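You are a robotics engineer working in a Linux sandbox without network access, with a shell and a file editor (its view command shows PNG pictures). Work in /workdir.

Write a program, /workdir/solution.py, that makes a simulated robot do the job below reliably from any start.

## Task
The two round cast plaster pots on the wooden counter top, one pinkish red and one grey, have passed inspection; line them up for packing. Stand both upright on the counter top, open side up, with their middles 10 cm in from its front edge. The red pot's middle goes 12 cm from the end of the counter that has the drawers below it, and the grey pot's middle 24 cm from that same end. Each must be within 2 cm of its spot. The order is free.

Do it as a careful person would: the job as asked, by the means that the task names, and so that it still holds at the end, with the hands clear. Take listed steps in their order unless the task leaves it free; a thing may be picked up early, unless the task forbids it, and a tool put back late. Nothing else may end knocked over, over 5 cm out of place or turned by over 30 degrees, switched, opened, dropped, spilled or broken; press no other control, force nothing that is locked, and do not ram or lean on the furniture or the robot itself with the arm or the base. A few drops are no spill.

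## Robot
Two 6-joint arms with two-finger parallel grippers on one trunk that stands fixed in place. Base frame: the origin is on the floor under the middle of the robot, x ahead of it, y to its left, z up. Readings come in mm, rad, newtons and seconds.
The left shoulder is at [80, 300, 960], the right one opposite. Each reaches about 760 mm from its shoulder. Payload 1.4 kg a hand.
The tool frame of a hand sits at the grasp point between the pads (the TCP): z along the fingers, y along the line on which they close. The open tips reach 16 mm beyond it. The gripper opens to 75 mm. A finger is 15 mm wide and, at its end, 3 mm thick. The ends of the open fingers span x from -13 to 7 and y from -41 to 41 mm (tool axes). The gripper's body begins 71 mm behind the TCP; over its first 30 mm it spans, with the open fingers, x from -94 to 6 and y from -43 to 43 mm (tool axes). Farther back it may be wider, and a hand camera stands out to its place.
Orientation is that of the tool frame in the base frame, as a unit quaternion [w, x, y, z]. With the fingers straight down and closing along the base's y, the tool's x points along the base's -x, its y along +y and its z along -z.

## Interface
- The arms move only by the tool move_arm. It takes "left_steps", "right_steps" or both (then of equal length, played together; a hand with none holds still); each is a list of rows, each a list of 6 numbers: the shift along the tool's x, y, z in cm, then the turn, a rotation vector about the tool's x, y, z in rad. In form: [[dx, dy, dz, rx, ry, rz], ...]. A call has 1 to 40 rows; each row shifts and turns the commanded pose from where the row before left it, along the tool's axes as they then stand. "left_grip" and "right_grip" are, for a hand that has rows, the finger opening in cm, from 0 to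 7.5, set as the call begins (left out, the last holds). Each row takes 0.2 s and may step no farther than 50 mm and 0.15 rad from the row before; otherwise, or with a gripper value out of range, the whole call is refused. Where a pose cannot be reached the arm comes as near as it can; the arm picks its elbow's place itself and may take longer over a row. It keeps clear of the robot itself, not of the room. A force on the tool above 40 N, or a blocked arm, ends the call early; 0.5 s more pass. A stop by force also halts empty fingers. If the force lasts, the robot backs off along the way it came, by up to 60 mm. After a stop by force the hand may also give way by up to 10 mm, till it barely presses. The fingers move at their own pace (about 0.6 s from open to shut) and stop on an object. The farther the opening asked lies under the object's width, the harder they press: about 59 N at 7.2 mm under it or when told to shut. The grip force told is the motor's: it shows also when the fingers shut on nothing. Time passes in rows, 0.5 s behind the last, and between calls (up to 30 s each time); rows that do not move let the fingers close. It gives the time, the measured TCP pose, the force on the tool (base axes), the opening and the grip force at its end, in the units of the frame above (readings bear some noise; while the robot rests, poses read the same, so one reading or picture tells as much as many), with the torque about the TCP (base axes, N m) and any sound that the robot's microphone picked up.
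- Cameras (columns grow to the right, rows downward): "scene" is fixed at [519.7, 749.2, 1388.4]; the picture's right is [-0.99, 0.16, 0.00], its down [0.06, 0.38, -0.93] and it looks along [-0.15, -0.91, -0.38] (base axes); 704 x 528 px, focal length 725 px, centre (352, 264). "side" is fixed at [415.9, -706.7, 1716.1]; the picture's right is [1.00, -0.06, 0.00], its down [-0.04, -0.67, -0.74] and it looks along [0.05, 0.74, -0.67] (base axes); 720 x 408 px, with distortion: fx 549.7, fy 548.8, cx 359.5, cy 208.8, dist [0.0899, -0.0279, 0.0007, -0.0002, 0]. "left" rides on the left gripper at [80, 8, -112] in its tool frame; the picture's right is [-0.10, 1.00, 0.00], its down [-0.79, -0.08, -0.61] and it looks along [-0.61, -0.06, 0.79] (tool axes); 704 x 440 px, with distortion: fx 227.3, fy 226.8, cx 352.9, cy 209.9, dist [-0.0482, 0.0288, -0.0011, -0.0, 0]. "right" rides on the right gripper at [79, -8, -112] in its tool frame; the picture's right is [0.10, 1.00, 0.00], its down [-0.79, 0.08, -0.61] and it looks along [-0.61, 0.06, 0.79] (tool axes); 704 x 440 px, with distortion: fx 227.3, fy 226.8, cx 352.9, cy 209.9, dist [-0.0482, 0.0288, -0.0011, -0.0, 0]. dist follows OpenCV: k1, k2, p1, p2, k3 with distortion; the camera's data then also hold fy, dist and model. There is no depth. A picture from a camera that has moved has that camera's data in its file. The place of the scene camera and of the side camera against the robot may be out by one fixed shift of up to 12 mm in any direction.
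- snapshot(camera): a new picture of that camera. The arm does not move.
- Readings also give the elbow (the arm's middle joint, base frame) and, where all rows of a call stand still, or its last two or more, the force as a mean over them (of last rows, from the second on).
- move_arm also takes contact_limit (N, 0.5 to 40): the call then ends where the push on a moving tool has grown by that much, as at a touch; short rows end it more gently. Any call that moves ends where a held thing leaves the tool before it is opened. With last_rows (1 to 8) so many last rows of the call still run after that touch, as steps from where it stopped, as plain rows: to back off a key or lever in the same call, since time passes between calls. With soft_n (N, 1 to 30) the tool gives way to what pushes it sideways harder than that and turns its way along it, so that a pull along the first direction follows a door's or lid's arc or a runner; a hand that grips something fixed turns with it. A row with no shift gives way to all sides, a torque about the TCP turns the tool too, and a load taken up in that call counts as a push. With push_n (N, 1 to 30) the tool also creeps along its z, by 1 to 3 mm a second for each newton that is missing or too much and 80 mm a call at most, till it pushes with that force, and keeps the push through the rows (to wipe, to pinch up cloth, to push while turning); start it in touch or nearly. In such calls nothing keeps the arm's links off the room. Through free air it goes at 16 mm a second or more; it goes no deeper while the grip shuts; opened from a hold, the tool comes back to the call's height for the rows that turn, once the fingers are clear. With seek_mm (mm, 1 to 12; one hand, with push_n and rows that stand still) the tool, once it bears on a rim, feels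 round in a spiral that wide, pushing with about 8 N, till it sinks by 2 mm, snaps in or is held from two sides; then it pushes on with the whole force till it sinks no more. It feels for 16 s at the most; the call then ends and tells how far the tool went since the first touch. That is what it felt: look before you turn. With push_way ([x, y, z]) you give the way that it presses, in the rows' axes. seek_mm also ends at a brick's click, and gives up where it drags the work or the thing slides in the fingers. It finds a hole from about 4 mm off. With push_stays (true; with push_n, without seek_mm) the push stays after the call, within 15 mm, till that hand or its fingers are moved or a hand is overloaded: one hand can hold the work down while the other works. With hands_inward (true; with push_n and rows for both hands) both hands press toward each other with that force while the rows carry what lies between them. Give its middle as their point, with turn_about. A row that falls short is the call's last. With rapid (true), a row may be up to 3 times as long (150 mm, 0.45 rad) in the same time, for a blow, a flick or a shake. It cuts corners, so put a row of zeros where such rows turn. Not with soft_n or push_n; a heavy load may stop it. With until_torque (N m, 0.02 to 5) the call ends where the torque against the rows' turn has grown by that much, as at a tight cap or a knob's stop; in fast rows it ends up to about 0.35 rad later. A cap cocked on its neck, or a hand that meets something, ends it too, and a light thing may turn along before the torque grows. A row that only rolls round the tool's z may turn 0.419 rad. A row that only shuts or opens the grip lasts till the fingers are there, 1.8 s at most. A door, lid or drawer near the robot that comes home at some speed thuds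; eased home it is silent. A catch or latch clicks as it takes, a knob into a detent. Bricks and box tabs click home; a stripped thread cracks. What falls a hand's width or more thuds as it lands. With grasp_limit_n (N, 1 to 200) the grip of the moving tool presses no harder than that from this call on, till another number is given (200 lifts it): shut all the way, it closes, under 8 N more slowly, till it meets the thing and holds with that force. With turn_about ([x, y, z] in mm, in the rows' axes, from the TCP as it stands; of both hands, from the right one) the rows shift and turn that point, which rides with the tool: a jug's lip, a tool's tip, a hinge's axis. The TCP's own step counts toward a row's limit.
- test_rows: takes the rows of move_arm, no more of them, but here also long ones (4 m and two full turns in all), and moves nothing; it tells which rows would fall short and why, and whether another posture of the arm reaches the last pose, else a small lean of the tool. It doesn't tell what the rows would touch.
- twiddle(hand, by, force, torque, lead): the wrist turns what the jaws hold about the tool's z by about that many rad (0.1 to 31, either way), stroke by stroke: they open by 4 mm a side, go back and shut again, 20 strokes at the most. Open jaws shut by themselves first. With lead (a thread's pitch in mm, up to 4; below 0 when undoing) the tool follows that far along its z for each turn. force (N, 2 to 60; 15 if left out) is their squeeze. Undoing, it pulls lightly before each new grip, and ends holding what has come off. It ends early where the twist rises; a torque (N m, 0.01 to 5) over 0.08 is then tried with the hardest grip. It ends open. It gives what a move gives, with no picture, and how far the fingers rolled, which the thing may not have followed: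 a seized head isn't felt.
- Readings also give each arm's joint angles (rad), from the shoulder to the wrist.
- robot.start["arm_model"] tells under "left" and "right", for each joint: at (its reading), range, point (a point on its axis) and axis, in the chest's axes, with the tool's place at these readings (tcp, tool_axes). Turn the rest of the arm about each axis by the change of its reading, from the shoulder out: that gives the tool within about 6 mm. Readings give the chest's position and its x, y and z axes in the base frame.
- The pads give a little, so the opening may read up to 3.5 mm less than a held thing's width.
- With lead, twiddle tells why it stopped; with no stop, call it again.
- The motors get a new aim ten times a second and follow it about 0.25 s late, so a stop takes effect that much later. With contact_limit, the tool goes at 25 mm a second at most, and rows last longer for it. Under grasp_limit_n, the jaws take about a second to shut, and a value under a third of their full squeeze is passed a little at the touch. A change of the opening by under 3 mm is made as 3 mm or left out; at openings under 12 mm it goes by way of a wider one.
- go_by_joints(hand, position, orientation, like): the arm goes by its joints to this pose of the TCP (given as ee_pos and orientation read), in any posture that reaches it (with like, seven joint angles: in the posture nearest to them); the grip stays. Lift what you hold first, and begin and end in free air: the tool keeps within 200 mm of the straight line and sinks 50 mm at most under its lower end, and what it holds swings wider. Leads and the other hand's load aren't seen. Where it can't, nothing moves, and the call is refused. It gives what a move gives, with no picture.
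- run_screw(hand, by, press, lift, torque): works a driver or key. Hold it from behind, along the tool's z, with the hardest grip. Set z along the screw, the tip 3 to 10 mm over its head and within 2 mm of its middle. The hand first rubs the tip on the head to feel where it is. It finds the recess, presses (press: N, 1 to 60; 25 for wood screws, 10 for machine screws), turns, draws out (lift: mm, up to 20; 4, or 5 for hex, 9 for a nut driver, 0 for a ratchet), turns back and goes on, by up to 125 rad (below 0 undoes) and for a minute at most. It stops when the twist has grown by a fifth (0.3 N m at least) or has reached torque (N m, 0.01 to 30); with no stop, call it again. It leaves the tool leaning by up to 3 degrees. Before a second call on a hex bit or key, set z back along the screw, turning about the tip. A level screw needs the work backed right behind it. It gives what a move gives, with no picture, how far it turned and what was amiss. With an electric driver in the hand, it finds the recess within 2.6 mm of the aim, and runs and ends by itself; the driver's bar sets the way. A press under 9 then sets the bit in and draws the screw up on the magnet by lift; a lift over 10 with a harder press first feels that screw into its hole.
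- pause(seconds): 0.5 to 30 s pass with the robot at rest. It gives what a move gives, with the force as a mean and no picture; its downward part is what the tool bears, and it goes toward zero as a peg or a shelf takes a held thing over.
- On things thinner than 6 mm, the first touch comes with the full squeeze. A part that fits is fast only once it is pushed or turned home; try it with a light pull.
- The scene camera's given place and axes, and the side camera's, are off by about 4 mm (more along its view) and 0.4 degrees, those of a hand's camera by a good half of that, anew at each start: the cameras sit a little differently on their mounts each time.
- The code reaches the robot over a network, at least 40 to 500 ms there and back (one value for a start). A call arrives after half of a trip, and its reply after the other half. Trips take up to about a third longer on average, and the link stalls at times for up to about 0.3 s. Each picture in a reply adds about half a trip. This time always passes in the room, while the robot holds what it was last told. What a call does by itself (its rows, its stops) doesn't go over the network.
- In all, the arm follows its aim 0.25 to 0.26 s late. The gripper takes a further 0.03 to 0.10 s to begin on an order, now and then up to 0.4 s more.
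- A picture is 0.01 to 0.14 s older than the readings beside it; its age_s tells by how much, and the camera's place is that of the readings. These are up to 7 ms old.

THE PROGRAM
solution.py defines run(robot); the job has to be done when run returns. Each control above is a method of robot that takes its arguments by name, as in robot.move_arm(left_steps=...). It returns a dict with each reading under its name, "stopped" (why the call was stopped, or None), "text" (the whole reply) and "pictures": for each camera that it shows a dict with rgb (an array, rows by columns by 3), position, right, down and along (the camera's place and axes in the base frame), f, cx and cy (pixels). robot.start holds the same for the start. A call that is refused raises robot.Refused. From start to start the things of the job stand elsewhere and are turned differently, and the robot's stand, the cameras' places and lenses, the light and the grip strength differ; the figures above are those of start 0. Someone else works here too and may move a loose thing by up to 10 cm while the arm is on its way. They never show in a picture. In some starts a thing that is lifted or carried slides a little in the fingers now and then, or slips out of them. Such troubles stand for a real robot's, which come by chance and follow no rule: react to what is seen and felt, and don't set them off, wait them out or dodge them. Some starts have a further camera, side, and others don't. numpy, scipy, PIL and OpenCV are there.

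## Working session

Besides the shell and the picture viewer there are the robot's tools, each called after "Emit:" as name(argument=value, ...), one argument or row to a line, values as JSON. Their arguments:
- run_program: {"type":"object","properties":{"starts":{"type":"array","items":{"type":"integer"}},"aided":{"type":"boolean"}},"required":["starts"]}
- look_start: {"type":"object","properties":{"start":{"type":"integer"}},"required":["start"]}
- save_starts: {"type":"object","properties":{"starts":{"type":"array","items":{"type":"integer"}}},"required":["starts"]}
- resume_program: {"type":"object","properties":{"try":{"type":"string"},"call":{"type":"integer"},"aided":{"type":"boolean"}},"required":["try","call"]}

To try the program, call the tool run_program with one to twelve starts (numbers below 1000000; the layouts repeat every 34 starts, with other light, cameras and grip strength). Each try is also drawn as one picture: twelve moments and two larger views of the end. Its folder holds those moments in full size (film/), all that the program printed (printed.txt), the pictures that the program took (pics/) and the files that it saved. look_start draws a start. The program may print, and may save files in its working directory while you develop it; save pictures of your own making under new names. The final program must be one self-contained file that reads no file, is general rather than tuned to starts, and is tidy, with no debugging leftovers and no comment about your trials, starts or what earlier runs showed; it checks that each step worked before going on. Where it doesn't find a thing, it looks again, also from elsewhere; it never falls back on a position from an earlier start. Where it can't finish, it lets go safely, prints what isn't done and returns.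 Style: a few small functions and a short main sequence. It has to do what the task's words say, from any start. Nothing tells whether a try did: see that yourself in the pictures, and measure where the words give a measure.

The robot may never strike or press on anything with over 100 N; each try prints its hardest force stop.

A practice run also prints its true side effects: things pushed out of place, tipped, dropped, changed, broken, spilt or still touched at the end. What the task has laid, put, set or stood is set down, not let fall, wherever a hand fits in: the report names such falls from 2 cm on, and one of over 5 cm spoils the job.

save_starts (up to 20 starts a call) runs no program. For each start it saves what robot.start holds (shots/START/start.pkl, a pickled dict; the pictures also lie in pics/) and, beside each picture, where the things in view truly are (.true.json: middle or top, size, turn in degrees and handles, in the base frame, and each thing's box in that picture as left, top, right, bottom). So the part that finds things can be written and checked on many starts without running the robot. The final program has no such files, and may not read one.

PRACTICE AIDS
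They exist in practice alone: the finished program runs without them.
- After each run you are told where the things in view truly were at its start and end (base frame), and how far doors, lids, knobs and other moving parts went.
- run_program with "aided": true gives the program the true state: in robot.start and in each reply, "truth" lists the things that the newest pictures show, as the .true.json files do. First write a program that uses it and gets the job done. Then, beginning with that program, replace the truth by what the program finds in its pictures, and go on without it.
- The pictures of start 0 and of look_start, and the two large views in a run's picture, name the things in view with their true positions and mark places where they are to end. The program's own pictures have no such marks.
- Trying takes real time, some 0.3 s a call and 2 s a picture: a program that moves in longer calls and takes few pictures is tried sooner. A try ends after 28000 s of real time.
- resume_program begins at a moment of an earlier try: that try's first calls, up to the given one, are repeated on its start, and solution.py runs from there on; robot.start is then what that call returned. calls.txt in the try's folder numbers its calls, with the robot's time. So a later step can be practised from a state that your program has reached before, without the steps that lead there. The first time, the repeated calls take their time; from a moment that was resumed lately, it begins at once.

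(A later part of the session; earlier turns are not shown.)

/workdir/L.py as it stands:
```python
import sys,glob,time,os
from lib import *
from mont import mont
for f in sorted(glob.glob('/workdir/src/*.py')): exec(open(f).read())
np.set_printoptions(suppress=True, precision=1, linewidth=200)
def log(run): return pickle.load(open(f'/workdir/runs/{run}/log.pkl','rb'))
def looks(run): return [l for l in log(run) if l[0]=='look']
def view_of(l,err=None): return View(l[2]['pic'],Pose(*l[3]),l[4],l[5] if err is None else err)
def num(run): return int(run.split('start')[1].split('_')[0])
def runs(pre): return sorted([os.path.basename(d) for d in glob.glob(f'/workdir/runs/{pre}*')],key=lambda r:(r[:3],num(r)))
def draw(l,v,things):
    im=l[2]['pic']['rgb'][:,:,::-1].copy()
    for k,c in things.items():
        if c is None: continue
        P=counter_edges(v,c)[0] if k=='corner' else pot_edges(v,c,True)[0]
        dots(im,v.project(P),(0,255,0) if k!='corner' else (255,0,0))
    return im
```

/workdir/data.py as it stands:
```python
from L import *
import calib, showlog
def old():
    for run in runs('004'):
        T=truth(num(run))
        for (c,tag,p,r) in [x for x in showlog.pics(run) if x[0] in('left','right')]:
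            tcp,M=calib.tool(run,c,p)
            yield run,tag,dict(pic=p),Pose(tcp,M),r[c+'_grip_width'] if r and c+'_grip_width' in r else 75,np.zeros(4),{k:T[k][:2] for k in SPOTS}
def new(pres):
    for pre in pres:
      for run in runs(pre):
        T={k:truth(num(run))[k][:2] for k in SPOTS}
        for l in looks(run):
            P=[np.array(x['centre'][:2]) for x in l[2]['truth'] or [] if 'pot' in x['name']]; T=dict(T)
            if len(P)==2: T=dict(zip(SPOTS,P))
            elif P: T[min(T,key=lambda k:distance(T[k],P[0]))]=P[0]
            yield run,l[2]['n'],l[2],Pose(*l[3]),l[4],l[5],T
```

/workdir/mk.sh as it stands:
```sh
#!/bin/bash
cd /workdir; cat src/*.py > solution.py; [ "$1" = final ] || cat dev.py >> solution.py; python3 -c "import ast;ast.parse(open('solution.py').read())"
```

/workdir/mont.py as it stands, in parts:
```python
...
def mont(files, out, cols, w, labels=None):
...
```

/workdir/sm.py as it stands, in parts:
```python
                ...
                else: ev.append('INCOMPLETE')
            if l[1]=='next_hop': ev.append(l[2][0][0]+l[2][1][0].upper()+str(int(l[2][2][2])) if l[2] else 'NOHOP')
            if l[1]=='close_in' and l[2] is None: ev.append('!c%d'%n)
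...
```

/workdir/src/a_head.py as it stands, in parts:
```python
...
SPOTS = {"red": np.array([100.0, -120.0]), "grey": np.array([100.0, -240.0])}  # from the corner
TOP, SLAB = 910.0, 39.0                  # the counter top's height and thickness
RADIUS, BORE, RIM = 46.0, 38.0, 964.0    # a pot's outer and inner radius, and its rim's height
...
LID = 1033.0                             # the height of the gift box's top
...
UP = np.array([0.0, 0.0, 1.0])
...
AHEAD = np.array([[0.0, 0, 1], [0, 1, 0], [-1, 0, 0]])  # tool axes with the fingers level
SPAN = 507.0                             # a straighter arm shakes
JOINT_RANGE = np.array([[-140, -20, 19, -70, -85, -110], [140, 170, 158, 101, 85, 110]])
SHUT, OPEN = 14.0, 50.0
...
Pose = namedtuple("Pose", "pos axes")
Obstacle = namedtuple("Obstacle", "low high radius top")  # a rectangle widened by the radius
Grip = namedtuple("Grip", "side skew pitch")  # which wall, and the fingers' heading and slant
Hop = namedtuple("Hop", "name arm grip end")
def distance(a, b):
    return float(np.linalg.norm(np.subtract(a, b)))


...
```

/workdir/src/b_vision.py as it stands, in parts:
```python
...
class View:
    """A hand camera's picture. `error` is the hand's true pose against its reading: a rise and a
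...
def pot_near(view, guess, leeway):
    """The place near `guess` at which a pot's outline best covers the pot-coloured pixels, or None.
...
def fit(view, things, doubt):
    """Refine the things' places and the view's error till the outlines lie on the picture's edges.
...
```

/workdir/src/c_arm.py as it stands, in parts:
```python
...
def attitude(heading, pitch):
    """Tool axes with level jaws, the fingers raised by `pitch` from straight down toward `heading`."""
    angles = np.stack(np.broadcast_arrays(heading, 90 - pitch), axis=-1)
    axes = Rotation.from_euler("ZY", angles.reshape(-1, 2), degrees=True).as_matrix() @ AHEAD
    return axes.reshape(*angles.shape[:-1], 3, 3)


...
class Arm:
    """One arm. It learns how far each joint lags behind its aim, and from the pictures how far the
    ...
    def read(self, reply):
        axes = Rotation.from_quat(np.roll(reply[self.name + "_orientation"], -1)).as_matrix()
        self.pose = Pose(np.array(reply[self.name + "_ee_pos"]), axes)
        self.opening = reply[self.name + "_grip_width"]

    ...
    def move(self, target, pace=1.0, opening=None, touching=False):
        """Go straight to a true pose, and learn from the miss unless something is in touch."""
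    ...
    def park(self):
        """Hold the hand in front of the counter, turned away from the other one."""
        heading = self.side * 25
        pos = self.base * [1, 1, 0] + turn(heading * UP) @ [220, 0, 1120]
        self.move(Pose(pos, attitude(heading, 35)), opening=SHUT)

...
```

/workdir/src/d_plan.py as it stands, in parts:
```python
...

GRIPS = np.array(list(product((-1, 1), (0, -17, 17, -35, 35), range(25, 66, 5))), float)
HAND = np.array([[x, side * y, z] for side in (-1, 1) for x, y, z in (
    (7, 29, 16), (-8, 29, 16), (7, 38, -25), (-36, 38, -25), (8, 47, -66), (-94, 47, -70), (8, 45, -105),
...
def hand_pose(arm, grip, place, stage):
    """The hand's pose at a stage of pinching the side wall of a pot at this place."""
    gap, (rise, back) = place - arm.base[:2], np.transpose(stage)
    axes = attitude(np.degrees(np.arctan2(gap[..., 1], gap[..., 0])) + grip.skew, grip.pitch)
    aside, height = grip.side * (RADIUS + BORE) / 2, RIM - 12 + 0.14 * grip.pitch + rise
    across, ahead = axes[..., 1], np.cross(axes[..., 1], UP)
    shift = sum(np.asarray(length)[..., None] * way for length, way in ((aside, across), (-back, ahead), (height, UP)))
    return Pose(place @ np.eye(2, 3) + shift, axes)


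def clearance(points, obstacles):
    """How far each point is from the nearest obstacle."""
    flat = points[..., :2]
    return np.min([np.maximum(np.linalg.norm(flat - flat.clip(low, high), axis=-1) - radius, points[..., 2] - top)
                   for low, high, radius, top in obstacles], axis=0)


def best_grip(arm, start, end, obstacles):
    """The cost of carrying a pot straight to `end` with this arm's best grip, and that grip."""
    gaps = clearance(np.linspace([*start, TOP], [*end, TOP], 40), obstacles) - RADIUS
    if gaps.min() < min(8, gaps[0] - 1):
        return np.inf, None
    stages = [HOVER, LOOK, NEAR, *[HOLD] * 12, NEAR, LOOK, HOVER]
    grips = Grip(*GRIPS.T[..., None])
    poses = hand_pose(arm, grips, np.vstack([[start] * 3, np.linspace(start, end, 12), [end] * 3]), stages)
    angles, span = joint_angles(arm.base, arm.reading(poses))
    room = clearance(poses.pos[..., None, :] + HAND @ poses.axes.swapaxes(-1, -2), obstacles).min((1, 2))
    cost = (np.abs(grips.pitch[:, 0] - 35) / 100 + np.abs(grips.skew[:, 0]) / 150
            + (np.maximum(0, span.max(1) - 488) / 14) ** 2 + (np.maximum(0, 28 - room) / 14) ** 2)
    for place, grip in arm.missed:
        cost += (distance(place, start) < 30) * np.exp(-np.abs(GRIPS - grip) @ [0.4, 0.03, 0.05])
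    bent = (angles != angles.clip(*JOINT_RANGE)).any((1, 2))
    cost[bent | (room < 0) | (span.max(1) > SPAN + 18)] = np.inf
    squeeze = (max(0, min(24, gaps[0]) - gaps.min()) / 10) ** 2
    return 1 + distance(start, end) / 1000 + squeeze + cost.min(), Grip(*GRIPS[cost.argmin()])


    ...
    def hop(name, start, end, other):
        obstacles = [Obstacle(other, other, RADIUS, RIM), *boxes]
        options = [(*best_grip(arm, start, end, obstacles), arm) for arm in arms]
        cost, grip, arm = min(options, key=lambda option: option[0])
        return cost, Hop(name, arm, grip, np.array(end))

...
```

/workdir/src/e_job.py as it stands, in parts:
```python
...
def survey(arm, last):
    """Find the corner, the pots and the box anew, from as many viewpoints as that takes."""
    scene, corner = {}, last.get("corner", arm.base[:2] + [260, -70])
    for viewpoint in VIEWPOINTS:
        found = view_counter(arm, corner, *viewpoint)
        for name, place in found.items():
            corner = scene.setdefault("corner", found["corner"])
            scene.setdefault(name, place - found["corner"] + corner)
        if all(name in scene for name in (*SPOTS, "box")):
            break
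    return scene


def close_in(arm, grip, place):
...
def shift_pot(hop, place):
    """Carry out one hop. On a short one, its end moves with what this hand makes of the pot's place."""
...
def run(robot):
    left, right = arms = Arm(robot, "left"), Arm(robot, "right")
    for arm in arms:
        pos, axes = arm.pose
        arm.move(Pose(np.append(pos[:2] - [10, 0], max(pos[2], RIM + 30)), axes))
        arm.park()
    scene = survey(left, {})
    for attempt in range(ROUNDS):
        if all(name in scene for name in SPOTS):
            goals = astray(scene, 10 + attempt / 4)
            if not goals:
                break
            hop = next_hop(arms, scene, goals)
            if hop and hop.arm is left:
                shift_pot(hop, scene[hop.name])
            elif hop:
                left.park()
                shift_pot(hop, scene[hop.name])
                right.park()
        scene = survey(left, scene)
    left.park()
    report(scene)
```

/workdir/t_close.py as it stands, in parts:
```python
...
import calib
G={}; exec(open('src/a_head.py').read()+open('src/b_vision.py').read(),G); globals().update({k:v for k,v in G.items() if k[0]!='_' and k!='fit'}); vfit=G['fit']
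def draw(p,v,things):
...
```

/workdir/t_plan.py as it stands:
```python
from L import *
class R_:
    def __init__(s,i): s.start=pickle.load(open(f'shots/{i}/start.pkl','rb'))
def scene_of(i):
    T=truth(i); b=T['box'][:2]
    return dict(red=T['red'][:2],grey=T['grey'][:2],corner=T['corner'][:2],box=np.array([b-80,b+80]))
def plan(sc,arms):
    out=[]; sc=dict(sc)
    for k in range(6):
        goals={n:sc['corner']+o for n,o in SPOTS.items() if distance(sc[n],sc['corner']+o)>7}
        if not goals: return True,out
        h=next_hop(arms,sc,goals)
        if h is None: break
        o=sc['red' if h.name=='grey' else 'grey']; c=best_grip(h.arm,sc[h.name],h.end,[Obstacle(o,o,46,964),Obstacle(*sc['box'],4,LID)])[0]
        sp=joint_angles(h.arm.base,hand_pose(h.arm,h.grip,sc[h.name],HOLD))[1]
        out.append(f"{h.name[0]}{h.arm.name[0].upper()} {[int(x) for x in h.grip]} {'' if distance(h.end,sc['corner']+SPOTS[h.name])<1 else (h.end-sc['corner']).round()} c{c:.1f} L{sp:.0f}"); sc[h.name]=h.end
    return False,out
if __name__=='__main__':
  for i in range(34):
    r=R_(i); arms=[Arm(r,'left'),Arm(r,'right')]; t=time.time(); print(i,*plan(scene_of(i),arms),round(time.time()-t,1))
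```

```bash
cd /workdir; python3 tr.py 009 | sed "s/\.0//g; s/'b': \[\[[^]]*\], \[[^]]*\]\],* *//; s/  */ /g" | grep -B2 -A1 "FAILED" | cut -c1-150
```

```text
 survey {'c': [336, 302], 'g': [32, -142], 'r': [221, -182], } | [653 -5 937]t0 [463 -83 937]t0
 hop red left [-1 0 60] [436. 182.]
 FAILED close_in (10, 30, 50, 0, array([-3, 1, 0]))
 survey {'c': [336, 301], 'g': [33, -142], 'r': [155, -162], } | [585 17 937]t0 [463 -83 937]t0
 hop red left [-1 0 45] [436. 181.]
 FAILED carry (30, 72, 50, 0.1, array([ 2, -2, 2]))
 survey {'c': [335, 300], 'g': [32, -142], 'r': [164, -164], } | [594 14 937]t0 [463 -83 937]t0
--
 survey {'c': [326, 348], 'g': [1, -230], 'r': [13, 1], } | [443 229 937]t0 [ 432 -124 937]t0
 hop red left [-1 0 35] [426. 228.]
 FAILED close_in (48, 130, 49.9, 0.1, array([-4, 1, -1]))
 survey {'c': [329, 350], 'r': [5, -83], 'g': [2, -236], } | [434 147 937]t0 [ 432 -124 937]t0
--
 survey {'c': [333, 345], 'g': [77, -140], 'r': [262, -281], } | [693 -53 937]t0 [508 -33 937]t0
 hop grey right [ 1 0 35] [ 423. -130.]
 FAILED close_in (11, 38, 50.6, 0, array([-1, 0, 2]))
 survey {'c': [332, 345], 'g': [154, -89], 'r': [271, -279]} | [693 -53 937]t0 [588 17 937]t0
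--
 survey {'c': [385, 298], 'g': [183, -237], 'r': [164, -135], } | [643 43 937]t0 [ 662 -179 937]t0
 hop red left [-1 0 60] [485. 178.]
 FAILED close_in (12, 36, 49.8, 0.1, array([-6, 3, -1]))
 survey {'c': [384, 300], 'g': [180, -236], 'r': [172, -59]} | [654 119 937]t0 [ 662 -179 937]t0
--
 survey {'c': [331, 252], 'r': [157, -155], 'g': [193, -223], } | [585 -24 937]t0 [ 623 -212 937]t0
 hop red right [-1 0 45] [431. 132.]
 FAILED close_in (16, 46, 50.2, 0.1, array([4, 2, 1]))
 survey {'c': [331, 252], 'g': [193, -224], 'r': [159, -80]} | [586 51 937]t0 [ 623 -212 937]t0
--
 survey {'c': [331, 351], 'r': [-6, 12], 'g': [-14, -222], } | [425 241 937]t0 [ 417 -116 937]t0
 hop red left [-1 0 35] [431. 231.]
 FAILED close_in (66, 181, 49.7, 0, array([ 0, -1, 2]))
 survey {'c': [331, 352], 'r': [-15, -45], 'g': [-13, -223], } | [415 184 937]t0 [ 417 -116 937]t0
--
 survey {'c': [383, 195], 'g': [74, -100], 'r': [140, -79]} | [618 0 937]t0 [ 555 -141 937]t0
 hop red left [-1 0 55] [483. 75.]
 FAILED close_in (12, 36, 49.7, 0.1, array([-5, 2, -2]))
 survey {'c': [383, 193], 'g': [74, -99], 'r': [200, -105]} | [677 -26 937]t0 [ 555 -141 937]t0
 hop red right [ 1 0 65] [483. 73.]
 STOP 34 carry stopped in row 13 (right hand): the held thing left the tool; the commanded pose is now the measured one
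 FAILED carry (35, 94, 0, 38.8, array([1, 0, 1]))
 survey {'c': [382, 192], 'g': [74, -100], 'r': [168, -84]} | [646 -5 937]t0 [ 555 -141 937]t0
```

View /workdir/runs/009_start88/film.png

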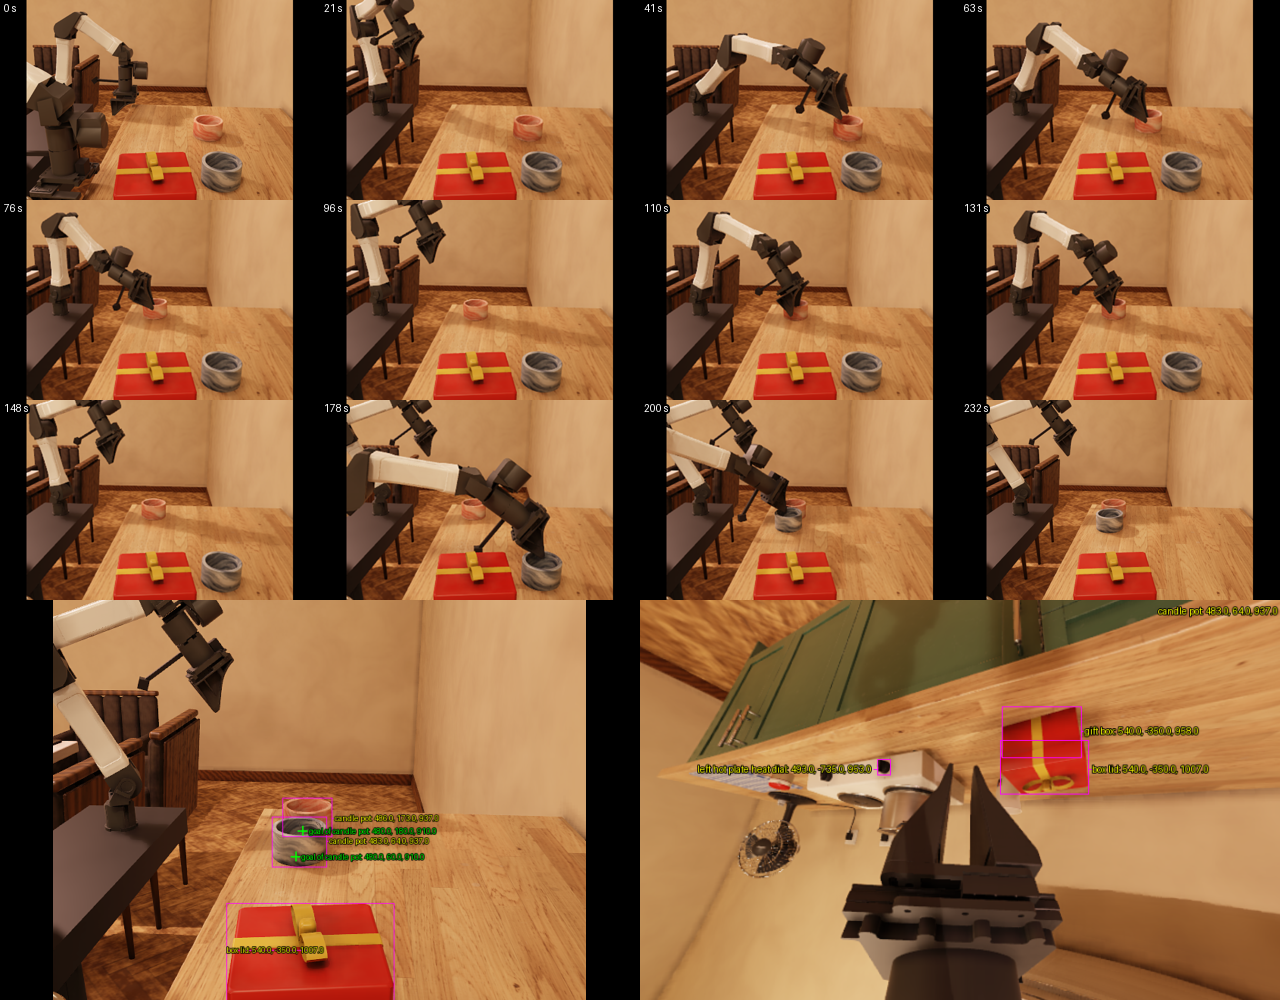

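```bash
cd /workdir; nproc; cat > t_mc.py <<'E'
from t_plan import *
from multiprocessing import Pool
def one(a):
    i,name,ang,mag=a; sc=scene_of(i); p=sc[name]+mag*np.array([np.cos(ang),np.sin(ang)])
    o=sc['red' if name=='grey' else 'grey']
    if distance(p,o)<100 or p[0]<sc['corner'][0]+48 or clearance(np.append(p,TOP),[Obstacle(*sc['box'],0,LID)])<46: return None
    sc[name]=p; r=R_(i); arms=[Arm(r,'left'),Arm(r,'right')]
    for arm in arms: arm.droop=0.015
    ok,out=plan(sc,arms)
    return i,name,p.round(),round(min(distance(p,(80,s*300)) for s in(1,-1))),round(distance(p,o)),round(float(clearance(np.append(p,TOP),[Obstacle(*sc['box'],0,LID)]))),ok,out
rng=np.random.default_rng(0)
J=[(i,n,rng.uniform(0,7),rng.uniform(55,100)) for i in range(34) for n in SPOTS for k in range(5)]
R=[r for r in Pool(4).map(one,J) if r]
pickle.dump(R,open('m/mc.pkl','wb'))
bad=[r for r in R if not r[6]]; print(len(R),len(bad))
for r in sorted(bad,key=lambda r:r[3]): print(*r[:6],len(r[7]))
E
time OMP_NUM_THREADS=1 python3 t_mc.py
```

```text
2
304 24
12 red [761. -99.] 710 262 227 1
13 grey [ 787. -212.] 713 338 177 1
33 red [738.  22.] 714 214 315 1
11 red [757. -69.] 715 204 275 1
7 red [747.  38.] 716 306 380 1
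6 red [779. 122.] 721 324 396 1
19 red [751.  28.] 724 236 326 1
19 red [753.  26.] 727 235 324 1
10 red [791. 141.] 729 446 423 1
30 grey [765. -46.] 730 198 267 1
13 grey [ 785. -107.] 731 262 232 1
18 red [784. -88.] 735 175 245 1
30 grey [762. -26.] 735 191 282 1
19 red [767. -34.] 736 197 278 1
3 red [767. -31.] 738 236 324 1
18 red [786. -84.] 738 178 249 1
18 red [ 805. -156.] 739 201 217 1
5 red [793.  74.] 748 327 385 1
6 red [806. 107.] 751 333 387 1
12 red [776. -12.] 753 269 293 1
19 red [779. -21.] 753 215 296 1
6 red [800.  66.] 757 303 345 1
5 red [785. -11.] 762 279 307 1
3 red [815. -79.] 768 271 310 1
real	2m1.892s
user	3m46.562s
sys	0m7.724s
```

```bash
cd /workdir; cp -r src src_v2; python3 - <<'E'
s=open('src/a_head.py').read()
s=s.replace('''Grip = namedtuple("Grip", "side skew pitch")  # which wall, and the fingers' heading and slant''',
'''Grip = namedtuple("Grip", "side skew pitch short")  # which wall, the fingers' heading, slant and shortfall''')
open('src/a_head.py','w').write(s)
s=open('src/d_plan.py').read()
s=s.replace('''GRIPS = np.array(list(product((-1, 1), (0, -17, 17, -35, 35), range(25, 66, 5))), float)
''','''GRIPS = np.array([*product((-1, 1), (0, -17, 17, -35, 35), range(25, 66, 5), [0]),
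                  *((side, 17 * side, 65, short) for side in (-1, 1) for short in (12, 24))], float)
''')
s=s.replace('''    """The hand's pose at a stage of pinching the side wall of a pot at this place."""''',
'''    """The hand's pose at a stage of pinching the side wall of a pot at this place. A grip that stays
    short of the pot's middle takes the wall with the fingertips alone."""''')
a=s.index("    aside, height = "); b=s.index("def clearance")
s=s[:a]+'''    aside = grip.side * ((RADIUS + BORE) / 2 - grip.short / 5)
    height = RIM - 12 + 0.14 * grip.pitch + grip.short / 6 + rise
    across, ahead = axes[..., 1], np.cross(axes[..., 1], UP)
    shifts = (aside, across), (-back - grip.short, ahead), (height, UP)
    return Pose(place @ np.eye(2, 3) + sum(np.asarray(length)[..., None] * way for length, way in shifts), axes)


'''+s[b:]
s=s.replace("cost = (np.abs(grips.pitch[:, 0] - 35) / 100 + np.abs(grips.skew[:, 0]) / 150\n","cost = (np.abs(GRIPS - [0, 0, 35, 0]) @ [0, 1 / 150, 1 / 100, 1 / 5]\n")
s=s.replace("span.max(1) - 488","span.max(1) - SPAN + 19")
s=s.replace("@ [0.4, 0.03, 0.05])","@ [0.4, 0.03, 0.05, 0.05])")
open('src/d_plan.py','w').write(s)
s=open('src/c_arm.py').read()
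s=s.replace("        self.move(Pose(pos, attitude(heading, 35)), opening=SHUT)","        return self.move(Pose(pos, attitude(heading, 35)), opening=SHUT)")
open('src/c_arm.py','w').write(s)
s=open('src/e_job.py').read()
s=s.replace('''            break
    return scene
''','''            break
    if "box" in last:
        scene.setdefault("box", last["box"])
    return scene
''')
s=s.replace('''            if hop and hop.arm is left:
                shift_pot(hop, scene[hop.name])
            elif hop:
                left.park()
''','''            if hop and hop.arm is left:
                shift_pot(hop, scene[hop.name])
            elif hop and left.park():
''')
open('src/e_job.py','w').write(s)
E
sed -i "s/l\[2\]\[1\]\[0\].upper()+str(int(l\[2\]\[2\]\[2\]))/l[2][1][0].upper()+str(int(l[2][2][2]))+('s%d'%l[2][2][3] if l[2][2][3:] and l[2][2][3] else '')/" sm.py
./mk.sh; python3 - <<'E'
s=open('solution.py').read()
s=s.replace("SPAN = 507.0 ","SPAN = 478.0 ").replace("[-140, -20, 19,","[-140, -20, 41,")
open('solution.py','w').write(s)
import numpy as np
for S in(507,478): print(np.degrees(np.arccos((S*S-264**2-252.3**2)/2/264/252.3)))
E
python3 - <<'E'
from t_plan import *
import t_plan,L
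for S in (507,478):
    L.SPAN=S
    for i in (3,6,10,18,19,5):
        r=R_(i); arms=[Arm(r,'left'),Arm(r,'right')]
        for a in arms: a.droop=0.015
        print(S,i,*plan(scene_of(i),arms))
E
```

```text
21.78838345399297
44.42786439797847
507 3 True ['gR [1, 0, 35, 0] [  90. -475.] c1.1 L457', 'rR [1, 17, 65, 0]  c4.2 L507', 'gR [1, 17, 35, 0]  c1.3 L361']
507 6 True ['rL [-1, -17, 65, 0]  c4.4 L509', 'gR [-1, 0, 55, 0]  c1.4 L382']
507 10 True ['rL [-1, -17, 65, 0]  c2.8 L499', 'gR [1, 0, 35, 0]  c1.3 L365']
507 18 True ['gR [1, 0, 45, 0] [  90. -475.] c1.3 L470', 'rR [1, 17, 65, 0]  c2.5 L496', 'gR [1, 17, 35, 0]  c1.3 L370']
507 19 True ['rL [-1, -17, 65, 0]  c2.0 L492', 'gR [1, 17, 40, 0]  c1.4 L480']
507 5 True ['rL [1, 17, 65, 0]  c1.9 L492', 'gR [-1, 0, 35, 0]  c1.2 L439']
478 3 True ['gR [1, 0, 40, 0] [  90. -475.] c1.2 L436', 'rR [-1, -17, 65, 24]  c11.8 L488', 'gR [1, 17, 35, 0]  c1.3 L361']
478 6 True ['rL [-1, -17, 65, 24]  c12.1 L489', 'gR [-1, 0, 60, 0]  c1.4 L362']
478 10 True ['rL [-1, -17, 65, 24]  c9.6 L480', 'gL [-1, 0, 45, 0]  c1.3 L453']
478 18 True ['gR [1, 0, 50, 0] [  90. -475.] c1.3 L449', 'rR [-1, -17, 65, 12]  c9.0 L486', 'gR [1, 17, 45, 0]  c1.4 L330']
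478 19 True ['rL [-1, -17, 65, 12]  c7.8 L483', 'gR [1, 17, 50, 0]  c1.5 L439']
478 5 True ['rL [1, 17, 65, 12]  c7.7 L482', 'gR [-1, 0, 45, 0]  c1.3 L398']
```

Emit:
run_program(
  starts=[139,142,146,154,155,141],
  aided=true,
)

```text
start 139: the program ran to its end; ended at 347 s after 154 calls; force stops 0; side effects: none; picture: runs/010_start139/film.png
truly, at the start (base frame, mm): candle pot middle [750.0, -127.0, 937.0], turned 61.0 degrees; candle pot middle [547.0, -116.0, 937.0], turned 166.0 degrees; gift box middle [540.0, -400.0, 958.0], turned -82.0 degrees; box lid middle [540.0, -400.0, 1007.0], turned -82.0 degrees; top stock counter drawer middle [627.0, -79.0, 778.0], slid to 0.0 (shut 0.0, open 475.0)
truly, at the end (base frame, mm): candle pot middle [484.0, 125.0, 937.0], turned 110.0 degrees; candle pot middle [488.0, 2.0, 937.0], turned 176.0 degrees; box lid middle [540.0, -400.0, 1007.0], turned -82.0 degrees; gift box middle [540.0, -400.0, 958.0], turned -82.0 degrees
truly, parts that move: top stock counter drawer slides from 0 (shut) to 475 (open) mm: 0 at the start, 0 to 0 on the way, 0 at the end; second stock counter drawer slides from 0 (shut) to 475 (open) mm: 0 at the start, 0 to 0 on the way, 0 at the end

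start 142: the program ran to its end; ended at 209 s after 84 calls; force stops 0; side effects: none; picture: runs/010_start142/film.png
truly, at the start (base frame, mm): candle pot middle [735.0, 70.0, 937.0], turned 65.0 degrees; candle pot middle [555.0, -112.0, 937.0], turned -81.0 degrees; gift box middle [640.0, -350.0, 958.0], turned -82.0 degrees; box lid middle [640.0, -350.0, 1007.0], turned -82.0 degrees; top stock counter drawer middle [727.0, -29.0, 778.0], slid to 0.0 (shut 0.0, open 475.0)
truly, at the end (base frame, mm): candle pot middle [582.0, 181.0, 937.0], turned 74.0 degrees; candle pot middle [580.0, 65.0, 937.0], turned -75.0 degrees; box lid middle [640.0, -350.0, 1007.0], turned -82.0 degrees; gift box middle [640.0, -350.0, 958.0], turned -82.0 degrees
truly, parts that move: top stock counter drawer slides from 0 (shut) to 475 (open) mm: 0 at the start, 0 to 0 on the way, 0 at the end; second stock counter drawer slides from 0 (shut) to 475 (open) mm: 0 at the start, 0 to 0 on the way, 0 at the end; double wall unit light button slides from 0 (shut) to 2 (open) mm: -0 at the start, -0 to -0 on the way, -0 at the end

start 146: the program ran to its end; ended at 173 s after 71 calls; force stops 0; side effects: none; picture: runs/010_start146/film.png
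truly, at the start (base frame, mm): candle pot middle [739.0, 115.0, 937.0], turned -59.0 degrees; candle pot middle [432.0, -124.0, 937.0], turned -90.0 degrees; box lid middle [490.0, -300.0, 1007.0], turned -82.0 degrees; gift box middle [490.0, -300.0, 958.0], turned -82.0 degrees; left hot plate heat dial middle [443.0, -685.0, 953.0], turned to 210.0 degrees (shut 210.0, open 0.0); saucepan middle [523.0, -638.0, 1062.0], turned 145.0 degrees
truly, at the end (base frame, mm): candle pot middle [425.0, 226.0, 937.0], turned -83.0 degrees; candle pot middle [433.0, 118.0, 937.0], turned -63.0 degrees; box lid middle [490.0, -300.0, 1007.0], turned -82.0 degrees; gift box middle [490.0, -300.0, 958.0], turned -82.0 degrees; left hot plate heat dial middle [443.0, -685.0, 953.0], turned to 210.0 degrees (shut 210.0, open 0.0); saucepan middle [523.0, -638.0, 1062.0], turned 145.0 degrees
truly, parts that move: left hot plate heat dial turns from 210 (shut) to 0 (open) degrees: 210 at the start, 210 to 210 on the way, 210 at the end; double wall unit light button slides from 0 (shut) to 2 (open) mm: -0 at the start, -0 to -0 on the way, -0 at the end; top stock counter drawer slides from 0 (shut) to 475 (open) mm: 0 at the start, 0 to 0 on the way, 0 at the end; second stock counter drawer slides from 0 (shut) to 475 (open) mm: 0 at the start, 0 to 0 on the way, 0 at the end

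start 154: the program ran to its end; ended at 467 s after 209 calls; force stops 0; side effects: none; picture: runs/010_start154/film.png
truly, at the start (base frame, mm): candle pot middle [735.0, -115.0, 937.0], turned 67.0 degrees; candle pot middle [610.0, -109.0, 937.0], turned -83.0 degrees; gift box middle [540.0, -350.0, 958.0], turned -82.0 degrees; box lid middle [540.0, -350.0, 1007.0], turned -82.0 degrees; top stock counter drawer middle [627.0, -29.0, 778.0], slid to 0.0 (shut 0.0, open 475.0)
truly, at the end (base frame, mm): candle pot middle [484.0, 176.0, 937.0], turned 107.0 degrees; candle pot middle [480.0, 57.0, 937.0], turned -63.0 degrees; box lid middle [540.0, -350.0, 1007.0], turned -82.0 degrees; gift box middle [540.0, -350.0, 958.0], turned -82.0 degrees; left hot plate heat dial middle [493.0, -735.0, 953.0], turned to 210.0 degrees (shut 210.0, open 0.0)
truly, parts that move: top stock counter drawer slides from 0 (shut) to 475 (open) mm: 0 at the start, 0 to 0 on the way, 0 at the end; left hot plate heat dial turns from 210 (shut) to 0 (open) degrees: 210 at the start, 210 to 210 on the way, 210 at the end; second stock counter drawer slides from 0 (shut) to 475 (open) mm: 0 at the start, 0 to 0 on the way, 0 at the end

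start 155: the program ran to its end; ended at 258 s after 111 calls; force stops 0; side effects: none; picture: runs/010_start155/film.png
truly, at the start (base frame, mm): candle pot middle [692.0, 8.0, 937.0], turned -169.0 degrees; candle pot middle [625.0, -171.0, 937.0], turned 130.0 degrees; gift box middle [540.0, -350.0, 958.0], turned -82.0 degrees; box lid middle [540.0, -350.0, 1007.0], turned -82.0 degrees; top stock counter drawer middle [627.0, -29.0, 778.0], slid to 0.0 (shut 0.0, open 475.0)
truly, at the end (base frame, mm): candle pot middle [485.0, 177.0, 937.0], turned -169.0 degrees; candle pot middle [489.0, 57.0, 937.0], turned 162.0 degrees; box lid middle [540.0, -350.0, 1007.0], turned -82.0 degrees; gift box middle [540.0, -350.0, 958.0], turned -82.0 degrees; left hot plate heat dial middle [493.0, -735.0, 953.0], turned to 210.0 degrees (shut 210.0, open 0.0)
truly, parts that move: top stock counter drawer slides from 0 (shut) to 475 (open) mm: 0 at the start, 0 to 0 on the way, 0 at the end; left hot plate heat dial turns from 210 (shut) to 0 (open) degrees: 210 at the start, 210 to 210 on the way, 210 at the end; double wall unit light button slides from 0 (shut) to 2 (open) mm: -0 at the start, -0 to -0 on the way, -0 at the end; second stock counter drawer slides from 0 (shut) to 475 (open) mm: 0 at the start, 0 to 0 on the way, 0 at the end

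start 141: the program ran to its end; ended at 272 s after 113 calls; force stops 0; side effects: none; picture: runs/010_start141/film.png
truly, at the start (base frame, mm): candle pot middle [709.0, 49.0, 937.0], turned -135.0 degrees; candle pot middle [525.0, -114.0, 937.0], turned -11.0 degrees; gift box middle [540.0, -350.0, 958.0], turned -82.0 degrees; box lid middle [540.0, -350.0, 1007.0], turned -82.0 degrees; top stock counter drawer middle [627.0, -29.0, 778.0], slid to 0.0 (shut 0.0, open 475.0)
truly, at the end (base frame, mm): candle pot middle [485.0, 177.0, 937.0], turned -122.0 degrees; candle pot middle [484.0, 55.0, 937.0], turned -2.0 degrees; box lid middle [540.0, -350.0, 1007.0], turned -82.0 degrees; gift box middle [540.0, -350.0, 958.0], turned -82.0 degrees; left hot plate heat dial middle [493.0, -735.0, 953.0], turned to 210.0 degrees (shut 210.0, open 0.0)
truly, parts that move: top stock counter drawer slides from 0 (shut) to 475 (open) mm: 0 at the start, 0 to 0 on the way, 0 at the end; second stock counter drawer slides from 0 (shut) to 475 (open) mm: 0 at the start, 0 to 0 on the way, 0 at the end; left hot plate heat dial turns from 210 (shut) to 0 (open) degrees: 210 at the start, 210 to 210 on the way, 210 at the end; double wall unit light button slides from 0 (shut) to 2 (open) mm: -0 at the start, -0 to -0 on the way, -0 at the end
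```

```bash
cd /workdir; python3 sm.py 010
```

```text
139 [6, 11] est [4, 10] se 6 F 8 v2 gR35 rR65s12 rL35 gR35
141 [6, 6] est [4, 4] se 3 F 8 v3 rL65s24 !c14 rR65 !c26 rL65 gR45 gL35
142 [2, 5] est [2, 6] se 3 F 8 v3 rL65s24 !c19 v2 rL65 gR60
146 [6, 9] est [6, 9] se 6 F 15 v3 rL65s24 gL40
154 [6, 3] est [4, 2] se 7 F 9 v2 gR50 !c12 gR35 rR65 !c81 rR65 rL35 gR45 gL35
155 [6, 9] est [4, 9] se 7 F 8 v2 rL65 [drop] !k52 v2 rL45 gR45
```

```bash
cd /workdir; python3 tr.py 010 | sed "s/\.0//g; s/'b': \[\[[^]]*\], \[[^]]*\]\],* *//; s/  */ /g" | grep -B2 -A1 "FAILED" | cut -c1-140;  f(){ python3 tr.py $1 full | sed "s/\.0//g; s/  */ /g" | awk -v a=$2 -v b=$3 '{n=$2+0; if(n>=a&&n<=b) print}' | cut -c1-130; echo; }; f 010_start146 13 34
```

```text
 survey {'c': [384, 297], 'g': [44, -171], 'r': [229, -129]} | [709 49 937]t0 [ 525 -114 937]t0
 hop red left [ -1 -17 65 24] [484. 177.]
 FAILED close_in (13, 38, 50.4, 0, array([-1, 2, 0]))
 survey {'c': [384, 296], 'g': [44, -171], 'r': [167, -180], } | [647 -2 937]t0 [ 525 -114 937]t0
 hop red right [ 1 0 65 0] [484. 176.]
 FAILED close_in (25, 71, 50.4, 0, array([-6, -4, -1]))
 survey {'c': [385, 295], 'g': [45, -172], 'r': [168, -181], } | [647 -2 937]t0 [ 525 -114 937]t0
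--
 survey {'c': [476, 299], 'g': [-26, -169], 'r': [158, -110]} | [735 70 937]t0 [ 555 -112 937]t0
 hop red left [ 1 17 65 24] [576. 179.]
 FAILED close_in (18, 51, 50.3, 0.1, array([-4, 2, -1]))
 survey {'c': [475, 299], 'g': [-26, -170], 'r': [128, -49]} | [706 130 937]t0 [ 555 -112 937]t0
--
 survey {'c': [383, 300], 'g': [131, -170], 'r': [261, -298], } | [ 735 -115 937]t0 [ 610 -109 937]t0
 hop grey right [ 1 0 50 0] [ 473. -175.]
 FAILED close_in (11, 38, 50.2, 0.1, array([0, 1, 2]))
 survey {'c': [381, 300], 'g': [50, -173], 'r': [255, -293], } | [ 735 -115 937]t0 [ 531 -116 937]t0
--
 survey {'c': [380, 300], 'g': [-5, -234], 'r': [252, -290], } | [ 735 -115 937]t0 [ 476 -179 937]t0
 hop red right [ -1 -17 65 0] [480. 180.]
 FAILED close_in (80, 184, 49.7, 0.1, array([-1, -1, -2]))
 survey {'c': [380, 300], 'g': [-5, -234], 'r': [248, -291], } | [ 732 -116 937]t0 [ 476 -179 937]t0
--
 hop red left [ 1 17 65 0] [481. 180.]
 STOP 51 carry stopped in row 13 (left hand): the held thing left the tool; the commanded pose is now the measured one
 FAILED carry (52, 108, 0, 40.9, array([-3, 0, 0]))
 survey {'c': [378, 297], 'g': [142, -225], 'r': [110, -83]} | [589 96 937]t0 [ 625 -171 937]t0
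 fit 13 {'p': [730, 113]} [-22.1 -1.2 5.1 -1.2] [(74, 89)] | [739 115 937]t0 [ 432 -124 937]t0
 close 14 39 to [ 630. 148. 1031.] e [-0.2 3. -6.7] r [-1. 1. 0.] w 50.3 0 [ 6 -2 1]
 close 15 41 to [ 630. 148. 1031.] e [1.6 0.3 2. ] r [-0. -0. -0.] w 50.3 0.1 [ 1 1 -3]
 fit 16 {'p': [731, 109]} [-27.4 -1.2 3.3 -1.4] [(56, 64)] | [739 115 937]t0 [ 432 -124 937]t0
 close 17 45 to [ 686. 145. 1003.] e [ 0.2 -0.4 -4.2] r [-0. 0. 0.] w 50.3 0 [-7 1 -3]
 close 18 46 to [ 686. 145. 1003.] e [-0.2 1. -0.2] r [0. 0. 0.] w 50.3 0.1 [ 1 -2 -2]
 fit 19 {'p': [732, 113]} [-25.7 -1.2 3.4 -1.3] [(58, 64)] | [739 115 937]t0 [ 432 -124 937]t0
 close 20 49 to [708. 149. 965.] e [-1.5 -0.1 1.1] r [-0. 0. -0.] w 50.3 0.1 [-7 2 0]
 fit 21 {'p': [734, 112]} [-22.1 -1.2 3.4 -1.3] [(42, 56)] | [739 115 937]t0 [ 432 -124 937]t0
 close 22 51 to [709. 148. 965.] e [ 0.7 -0.1 3.6] r [-0. -0. -0.] w 50.3 0 [-7 2 0]
 close 23 53 to [709. 148. 965.] e [ 2.5 -0.1 2.8] r [ 0. -1. -0.] w 50.3 0.1 [ 2 -2 2]
 close 24 54 to [709. 148. 965.] e [ 0.4 -3.1 4.6] r [ 1. -1. -0.] w 50.3 0 [2 1 0]
 close 25 56 to [709. 148. 965.] e [1.2 0.1 2.9] r [ 0. -1. -1.] w 50.3 0.4 [-2 1 2]
 fit 26 {'p': [734, 112]} [-21.7 -1.1 3.4 -1.5] [(44, 56)] | [739 115 937]t0 [ 432 -124 937]t0
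 carry 28 61 to [709. 148. 978.] e [-2.6 1.1 -5.7] r [-0. 1. 0.] w 9.8 52.1 [-7 1 -1]
 carry 29 62 to [709. 148. 978.] e [ 1.2 -0.3 -5.6] r [-0. 1. 1.] w 9.8 52.1 [-14 4 -2]
 carry 30 64 to [709. 148. 978.] e [ 2. 0.4 -4.1] r [-0. 0. 0.] w 9.8 51.7 [ 8 -3 1]
 carry 31 71 to [605. 188. 978.] e [-2.2 -1.9 -1.9] r [-0. 0. 0.] w 9.8 52.1 [ 4 -2 -1]
 carry 32 76 to [501. 227. 978.] e [-1. 0.6 0.5] r [0. 0. 0.] w 9.8 52 [ 5 -2 -1]
 carry 33 81 to [396. 266. 978.] e [-1.3 -0.5 3.4] r [-0. 0. 0.] w 9.8 51.9 [3 0 0]
 carry 34 83 to [396. 266. 971.] e [ 3.2 0.3 10.3] r [-0. -2. -1.] w 9.6 52.2 [-3 -2 5]
```

```bash
cd /workdir; f(){ python3 tr.py $1 full | sed "s/\.0//g; s/  */ /g" | awk -v a=$2 -v b=$3 '{n=$2+0; if(n>=a&&n<=b) print}' | cut -c1-130; echo; }; f 010_start141 21 27; f 010_start154 69 81
cat > t_d.py <<'E'
from data import *
ims=[];lab=[]
for a in sys.argv[1:]:
    run,n=a.split(':')
    for r,m,l,pose,op,err,T in new([run]):
        if m==int(n):
            v=View(l['pic'],pose,op,err); k=min(SPOTS,key=lambda k:distance(T[k],pose.pos[:2])); p=pot_near(v,T[k],8); e=v.error.copy()
            im=draw([0,0,l],v,{k:p if p is not None else T[k]}); th={} if p is None else fit(v,{k:p},[5,1,1,1]); print(a,p,e,th,v.error,getattr(v,'support',0))
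            ims+=[im[:280,100:600],draw([0,0,l],v,th)[:280,100:600],cv2.cvtColor(np.uint8(v.likeness*127+127),cv2.COLOR_GRAY2BGR)[:280,100:600]]; lab+=[a[9:]]*3
mont(ims,'m/o.png',3,500,lab)
E
python3 t_d.py 010_start141:26 010_start154:81
```

```text
 close 21 64 to [ 566. -1. 1027.] e [ 2. -3.8 0.7] r [0. 0. 0.] w 50.4 0.1 [-5 -2 -1]
 fit 22 {'p': [645, 2]} [-16.7 0. 0.8 -5.8] [(52, 64)] | [647 -2 937]t0 [ 525 -114 937]t0
 close 23 68 to [608. 31. 999.] e [-0.9 -0.4 -0.4] r [ 0. 0. -0.] w 50.4 0 [-6 -4 -2]
 fit 24 {'p': [643, 7]} [-16.7 0.1 0.6 -5.8] [(48, 53)] | [647 -2 937]t0 [ 525 -114 937]t0
 close 25 71 to [624. 44. 961.] e [ 0.2 -0.3 -0.8] r [0. 0. 0.] w 50.4 0 [-6 -4 -1]
 withd 27 73 to [ 605. 33. 1000.] e [ 3.5 1.2 -3.5] r [-0. -0. 0.] w 50.4 0 [5 3 0]

 close 69 167 to [ 735. -150. 961.] e [-12.7 -1.5 -2.3] r [-0. -0. 0.] w 49.7 0 [-2 -1 2]
 close 70 169 to [ 735. -150. 961.] e [-12. -4.8 -4.2] r [ 0. -0. -0.] w 49.7 0.1 [-4 -1 0]
 fit 71 {'p': [737, -110]} [-19.2 1.7 3.1 -2.2] [(52, 54)] | [ 735 -115 937]t0 [ 476 -179 937]t0
 close 72 171 to [ 736. -152. 961.] e [-12.4 -2.6 -1.9] r [-0. -0. 0.] w 49.7 0 [ 2 0 -1]
 close 73 173 to [ 736. -152. 961.] e [-12.8 -3.2 -2.8] r [ 0. -0. 0.] w 49.7 0.3 [-3 0 0]
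 close 74 175 to [ 736. -152. 961.] e [-12.1 -3.3 -2.8] r [-0. -0. 0.] w 49.7 0.2 [-4 -1 0]
 close 75 176 to [ 736. -152. 961.] e [-12.6 -2.4 -3.2] r [-0. -0. 0.] w 49.7 0 [-7 -1 0]
 fit 76 {'p': [736, -109]} [-19.1 1.7 3.1 -2.2] [(52, 54)] | [ 735 -115 937]t0 [ 476 -179 937]t0
 close 77 178 to [ 735. -151. 961.] e [-11.1 -3.2 -3.3] r [-0. -0. 0.] w 49.7 0 [-8 -2 0]
 close 78 180 to [ 735. -151. 961.] e [-11.2 -3.5 -1.6] r [ 0. -0. 0.] w 49.7 0.1 [ 2 1 -1]
 close 79 182 to [ 735. -151. 961.] e [-10.6 -4.4 -3. ] r [ 0. -1. 0.] w 49.7 0.1 [-2 -1 1]
 close 80 184 to [ 735. -151. 961.] e [-12.3 -3.6 -2.3] r [0. 0. 0.] w 49.7 0.1 [-1 -1 -2]
 fit 81 {'p': [735, -109]} [-19.8 1.7 3.2 -2.2] [(51, 53)] | [ 734 -115 937]t0 [ 476 -179 937]t0

010_start141:26 None [-17.3   0.1   0.6  -5.8] {} [-17.3   0.1   0.6  -5.8] 0
010_start154:81 [ 733.9 -109.7] [-18.8   1.7   3.1  -2.2] {'red': array([ 735.1, -109.1])} [-19.8   1.7   3.3  -2.2] {'red': (51, 53)}
```

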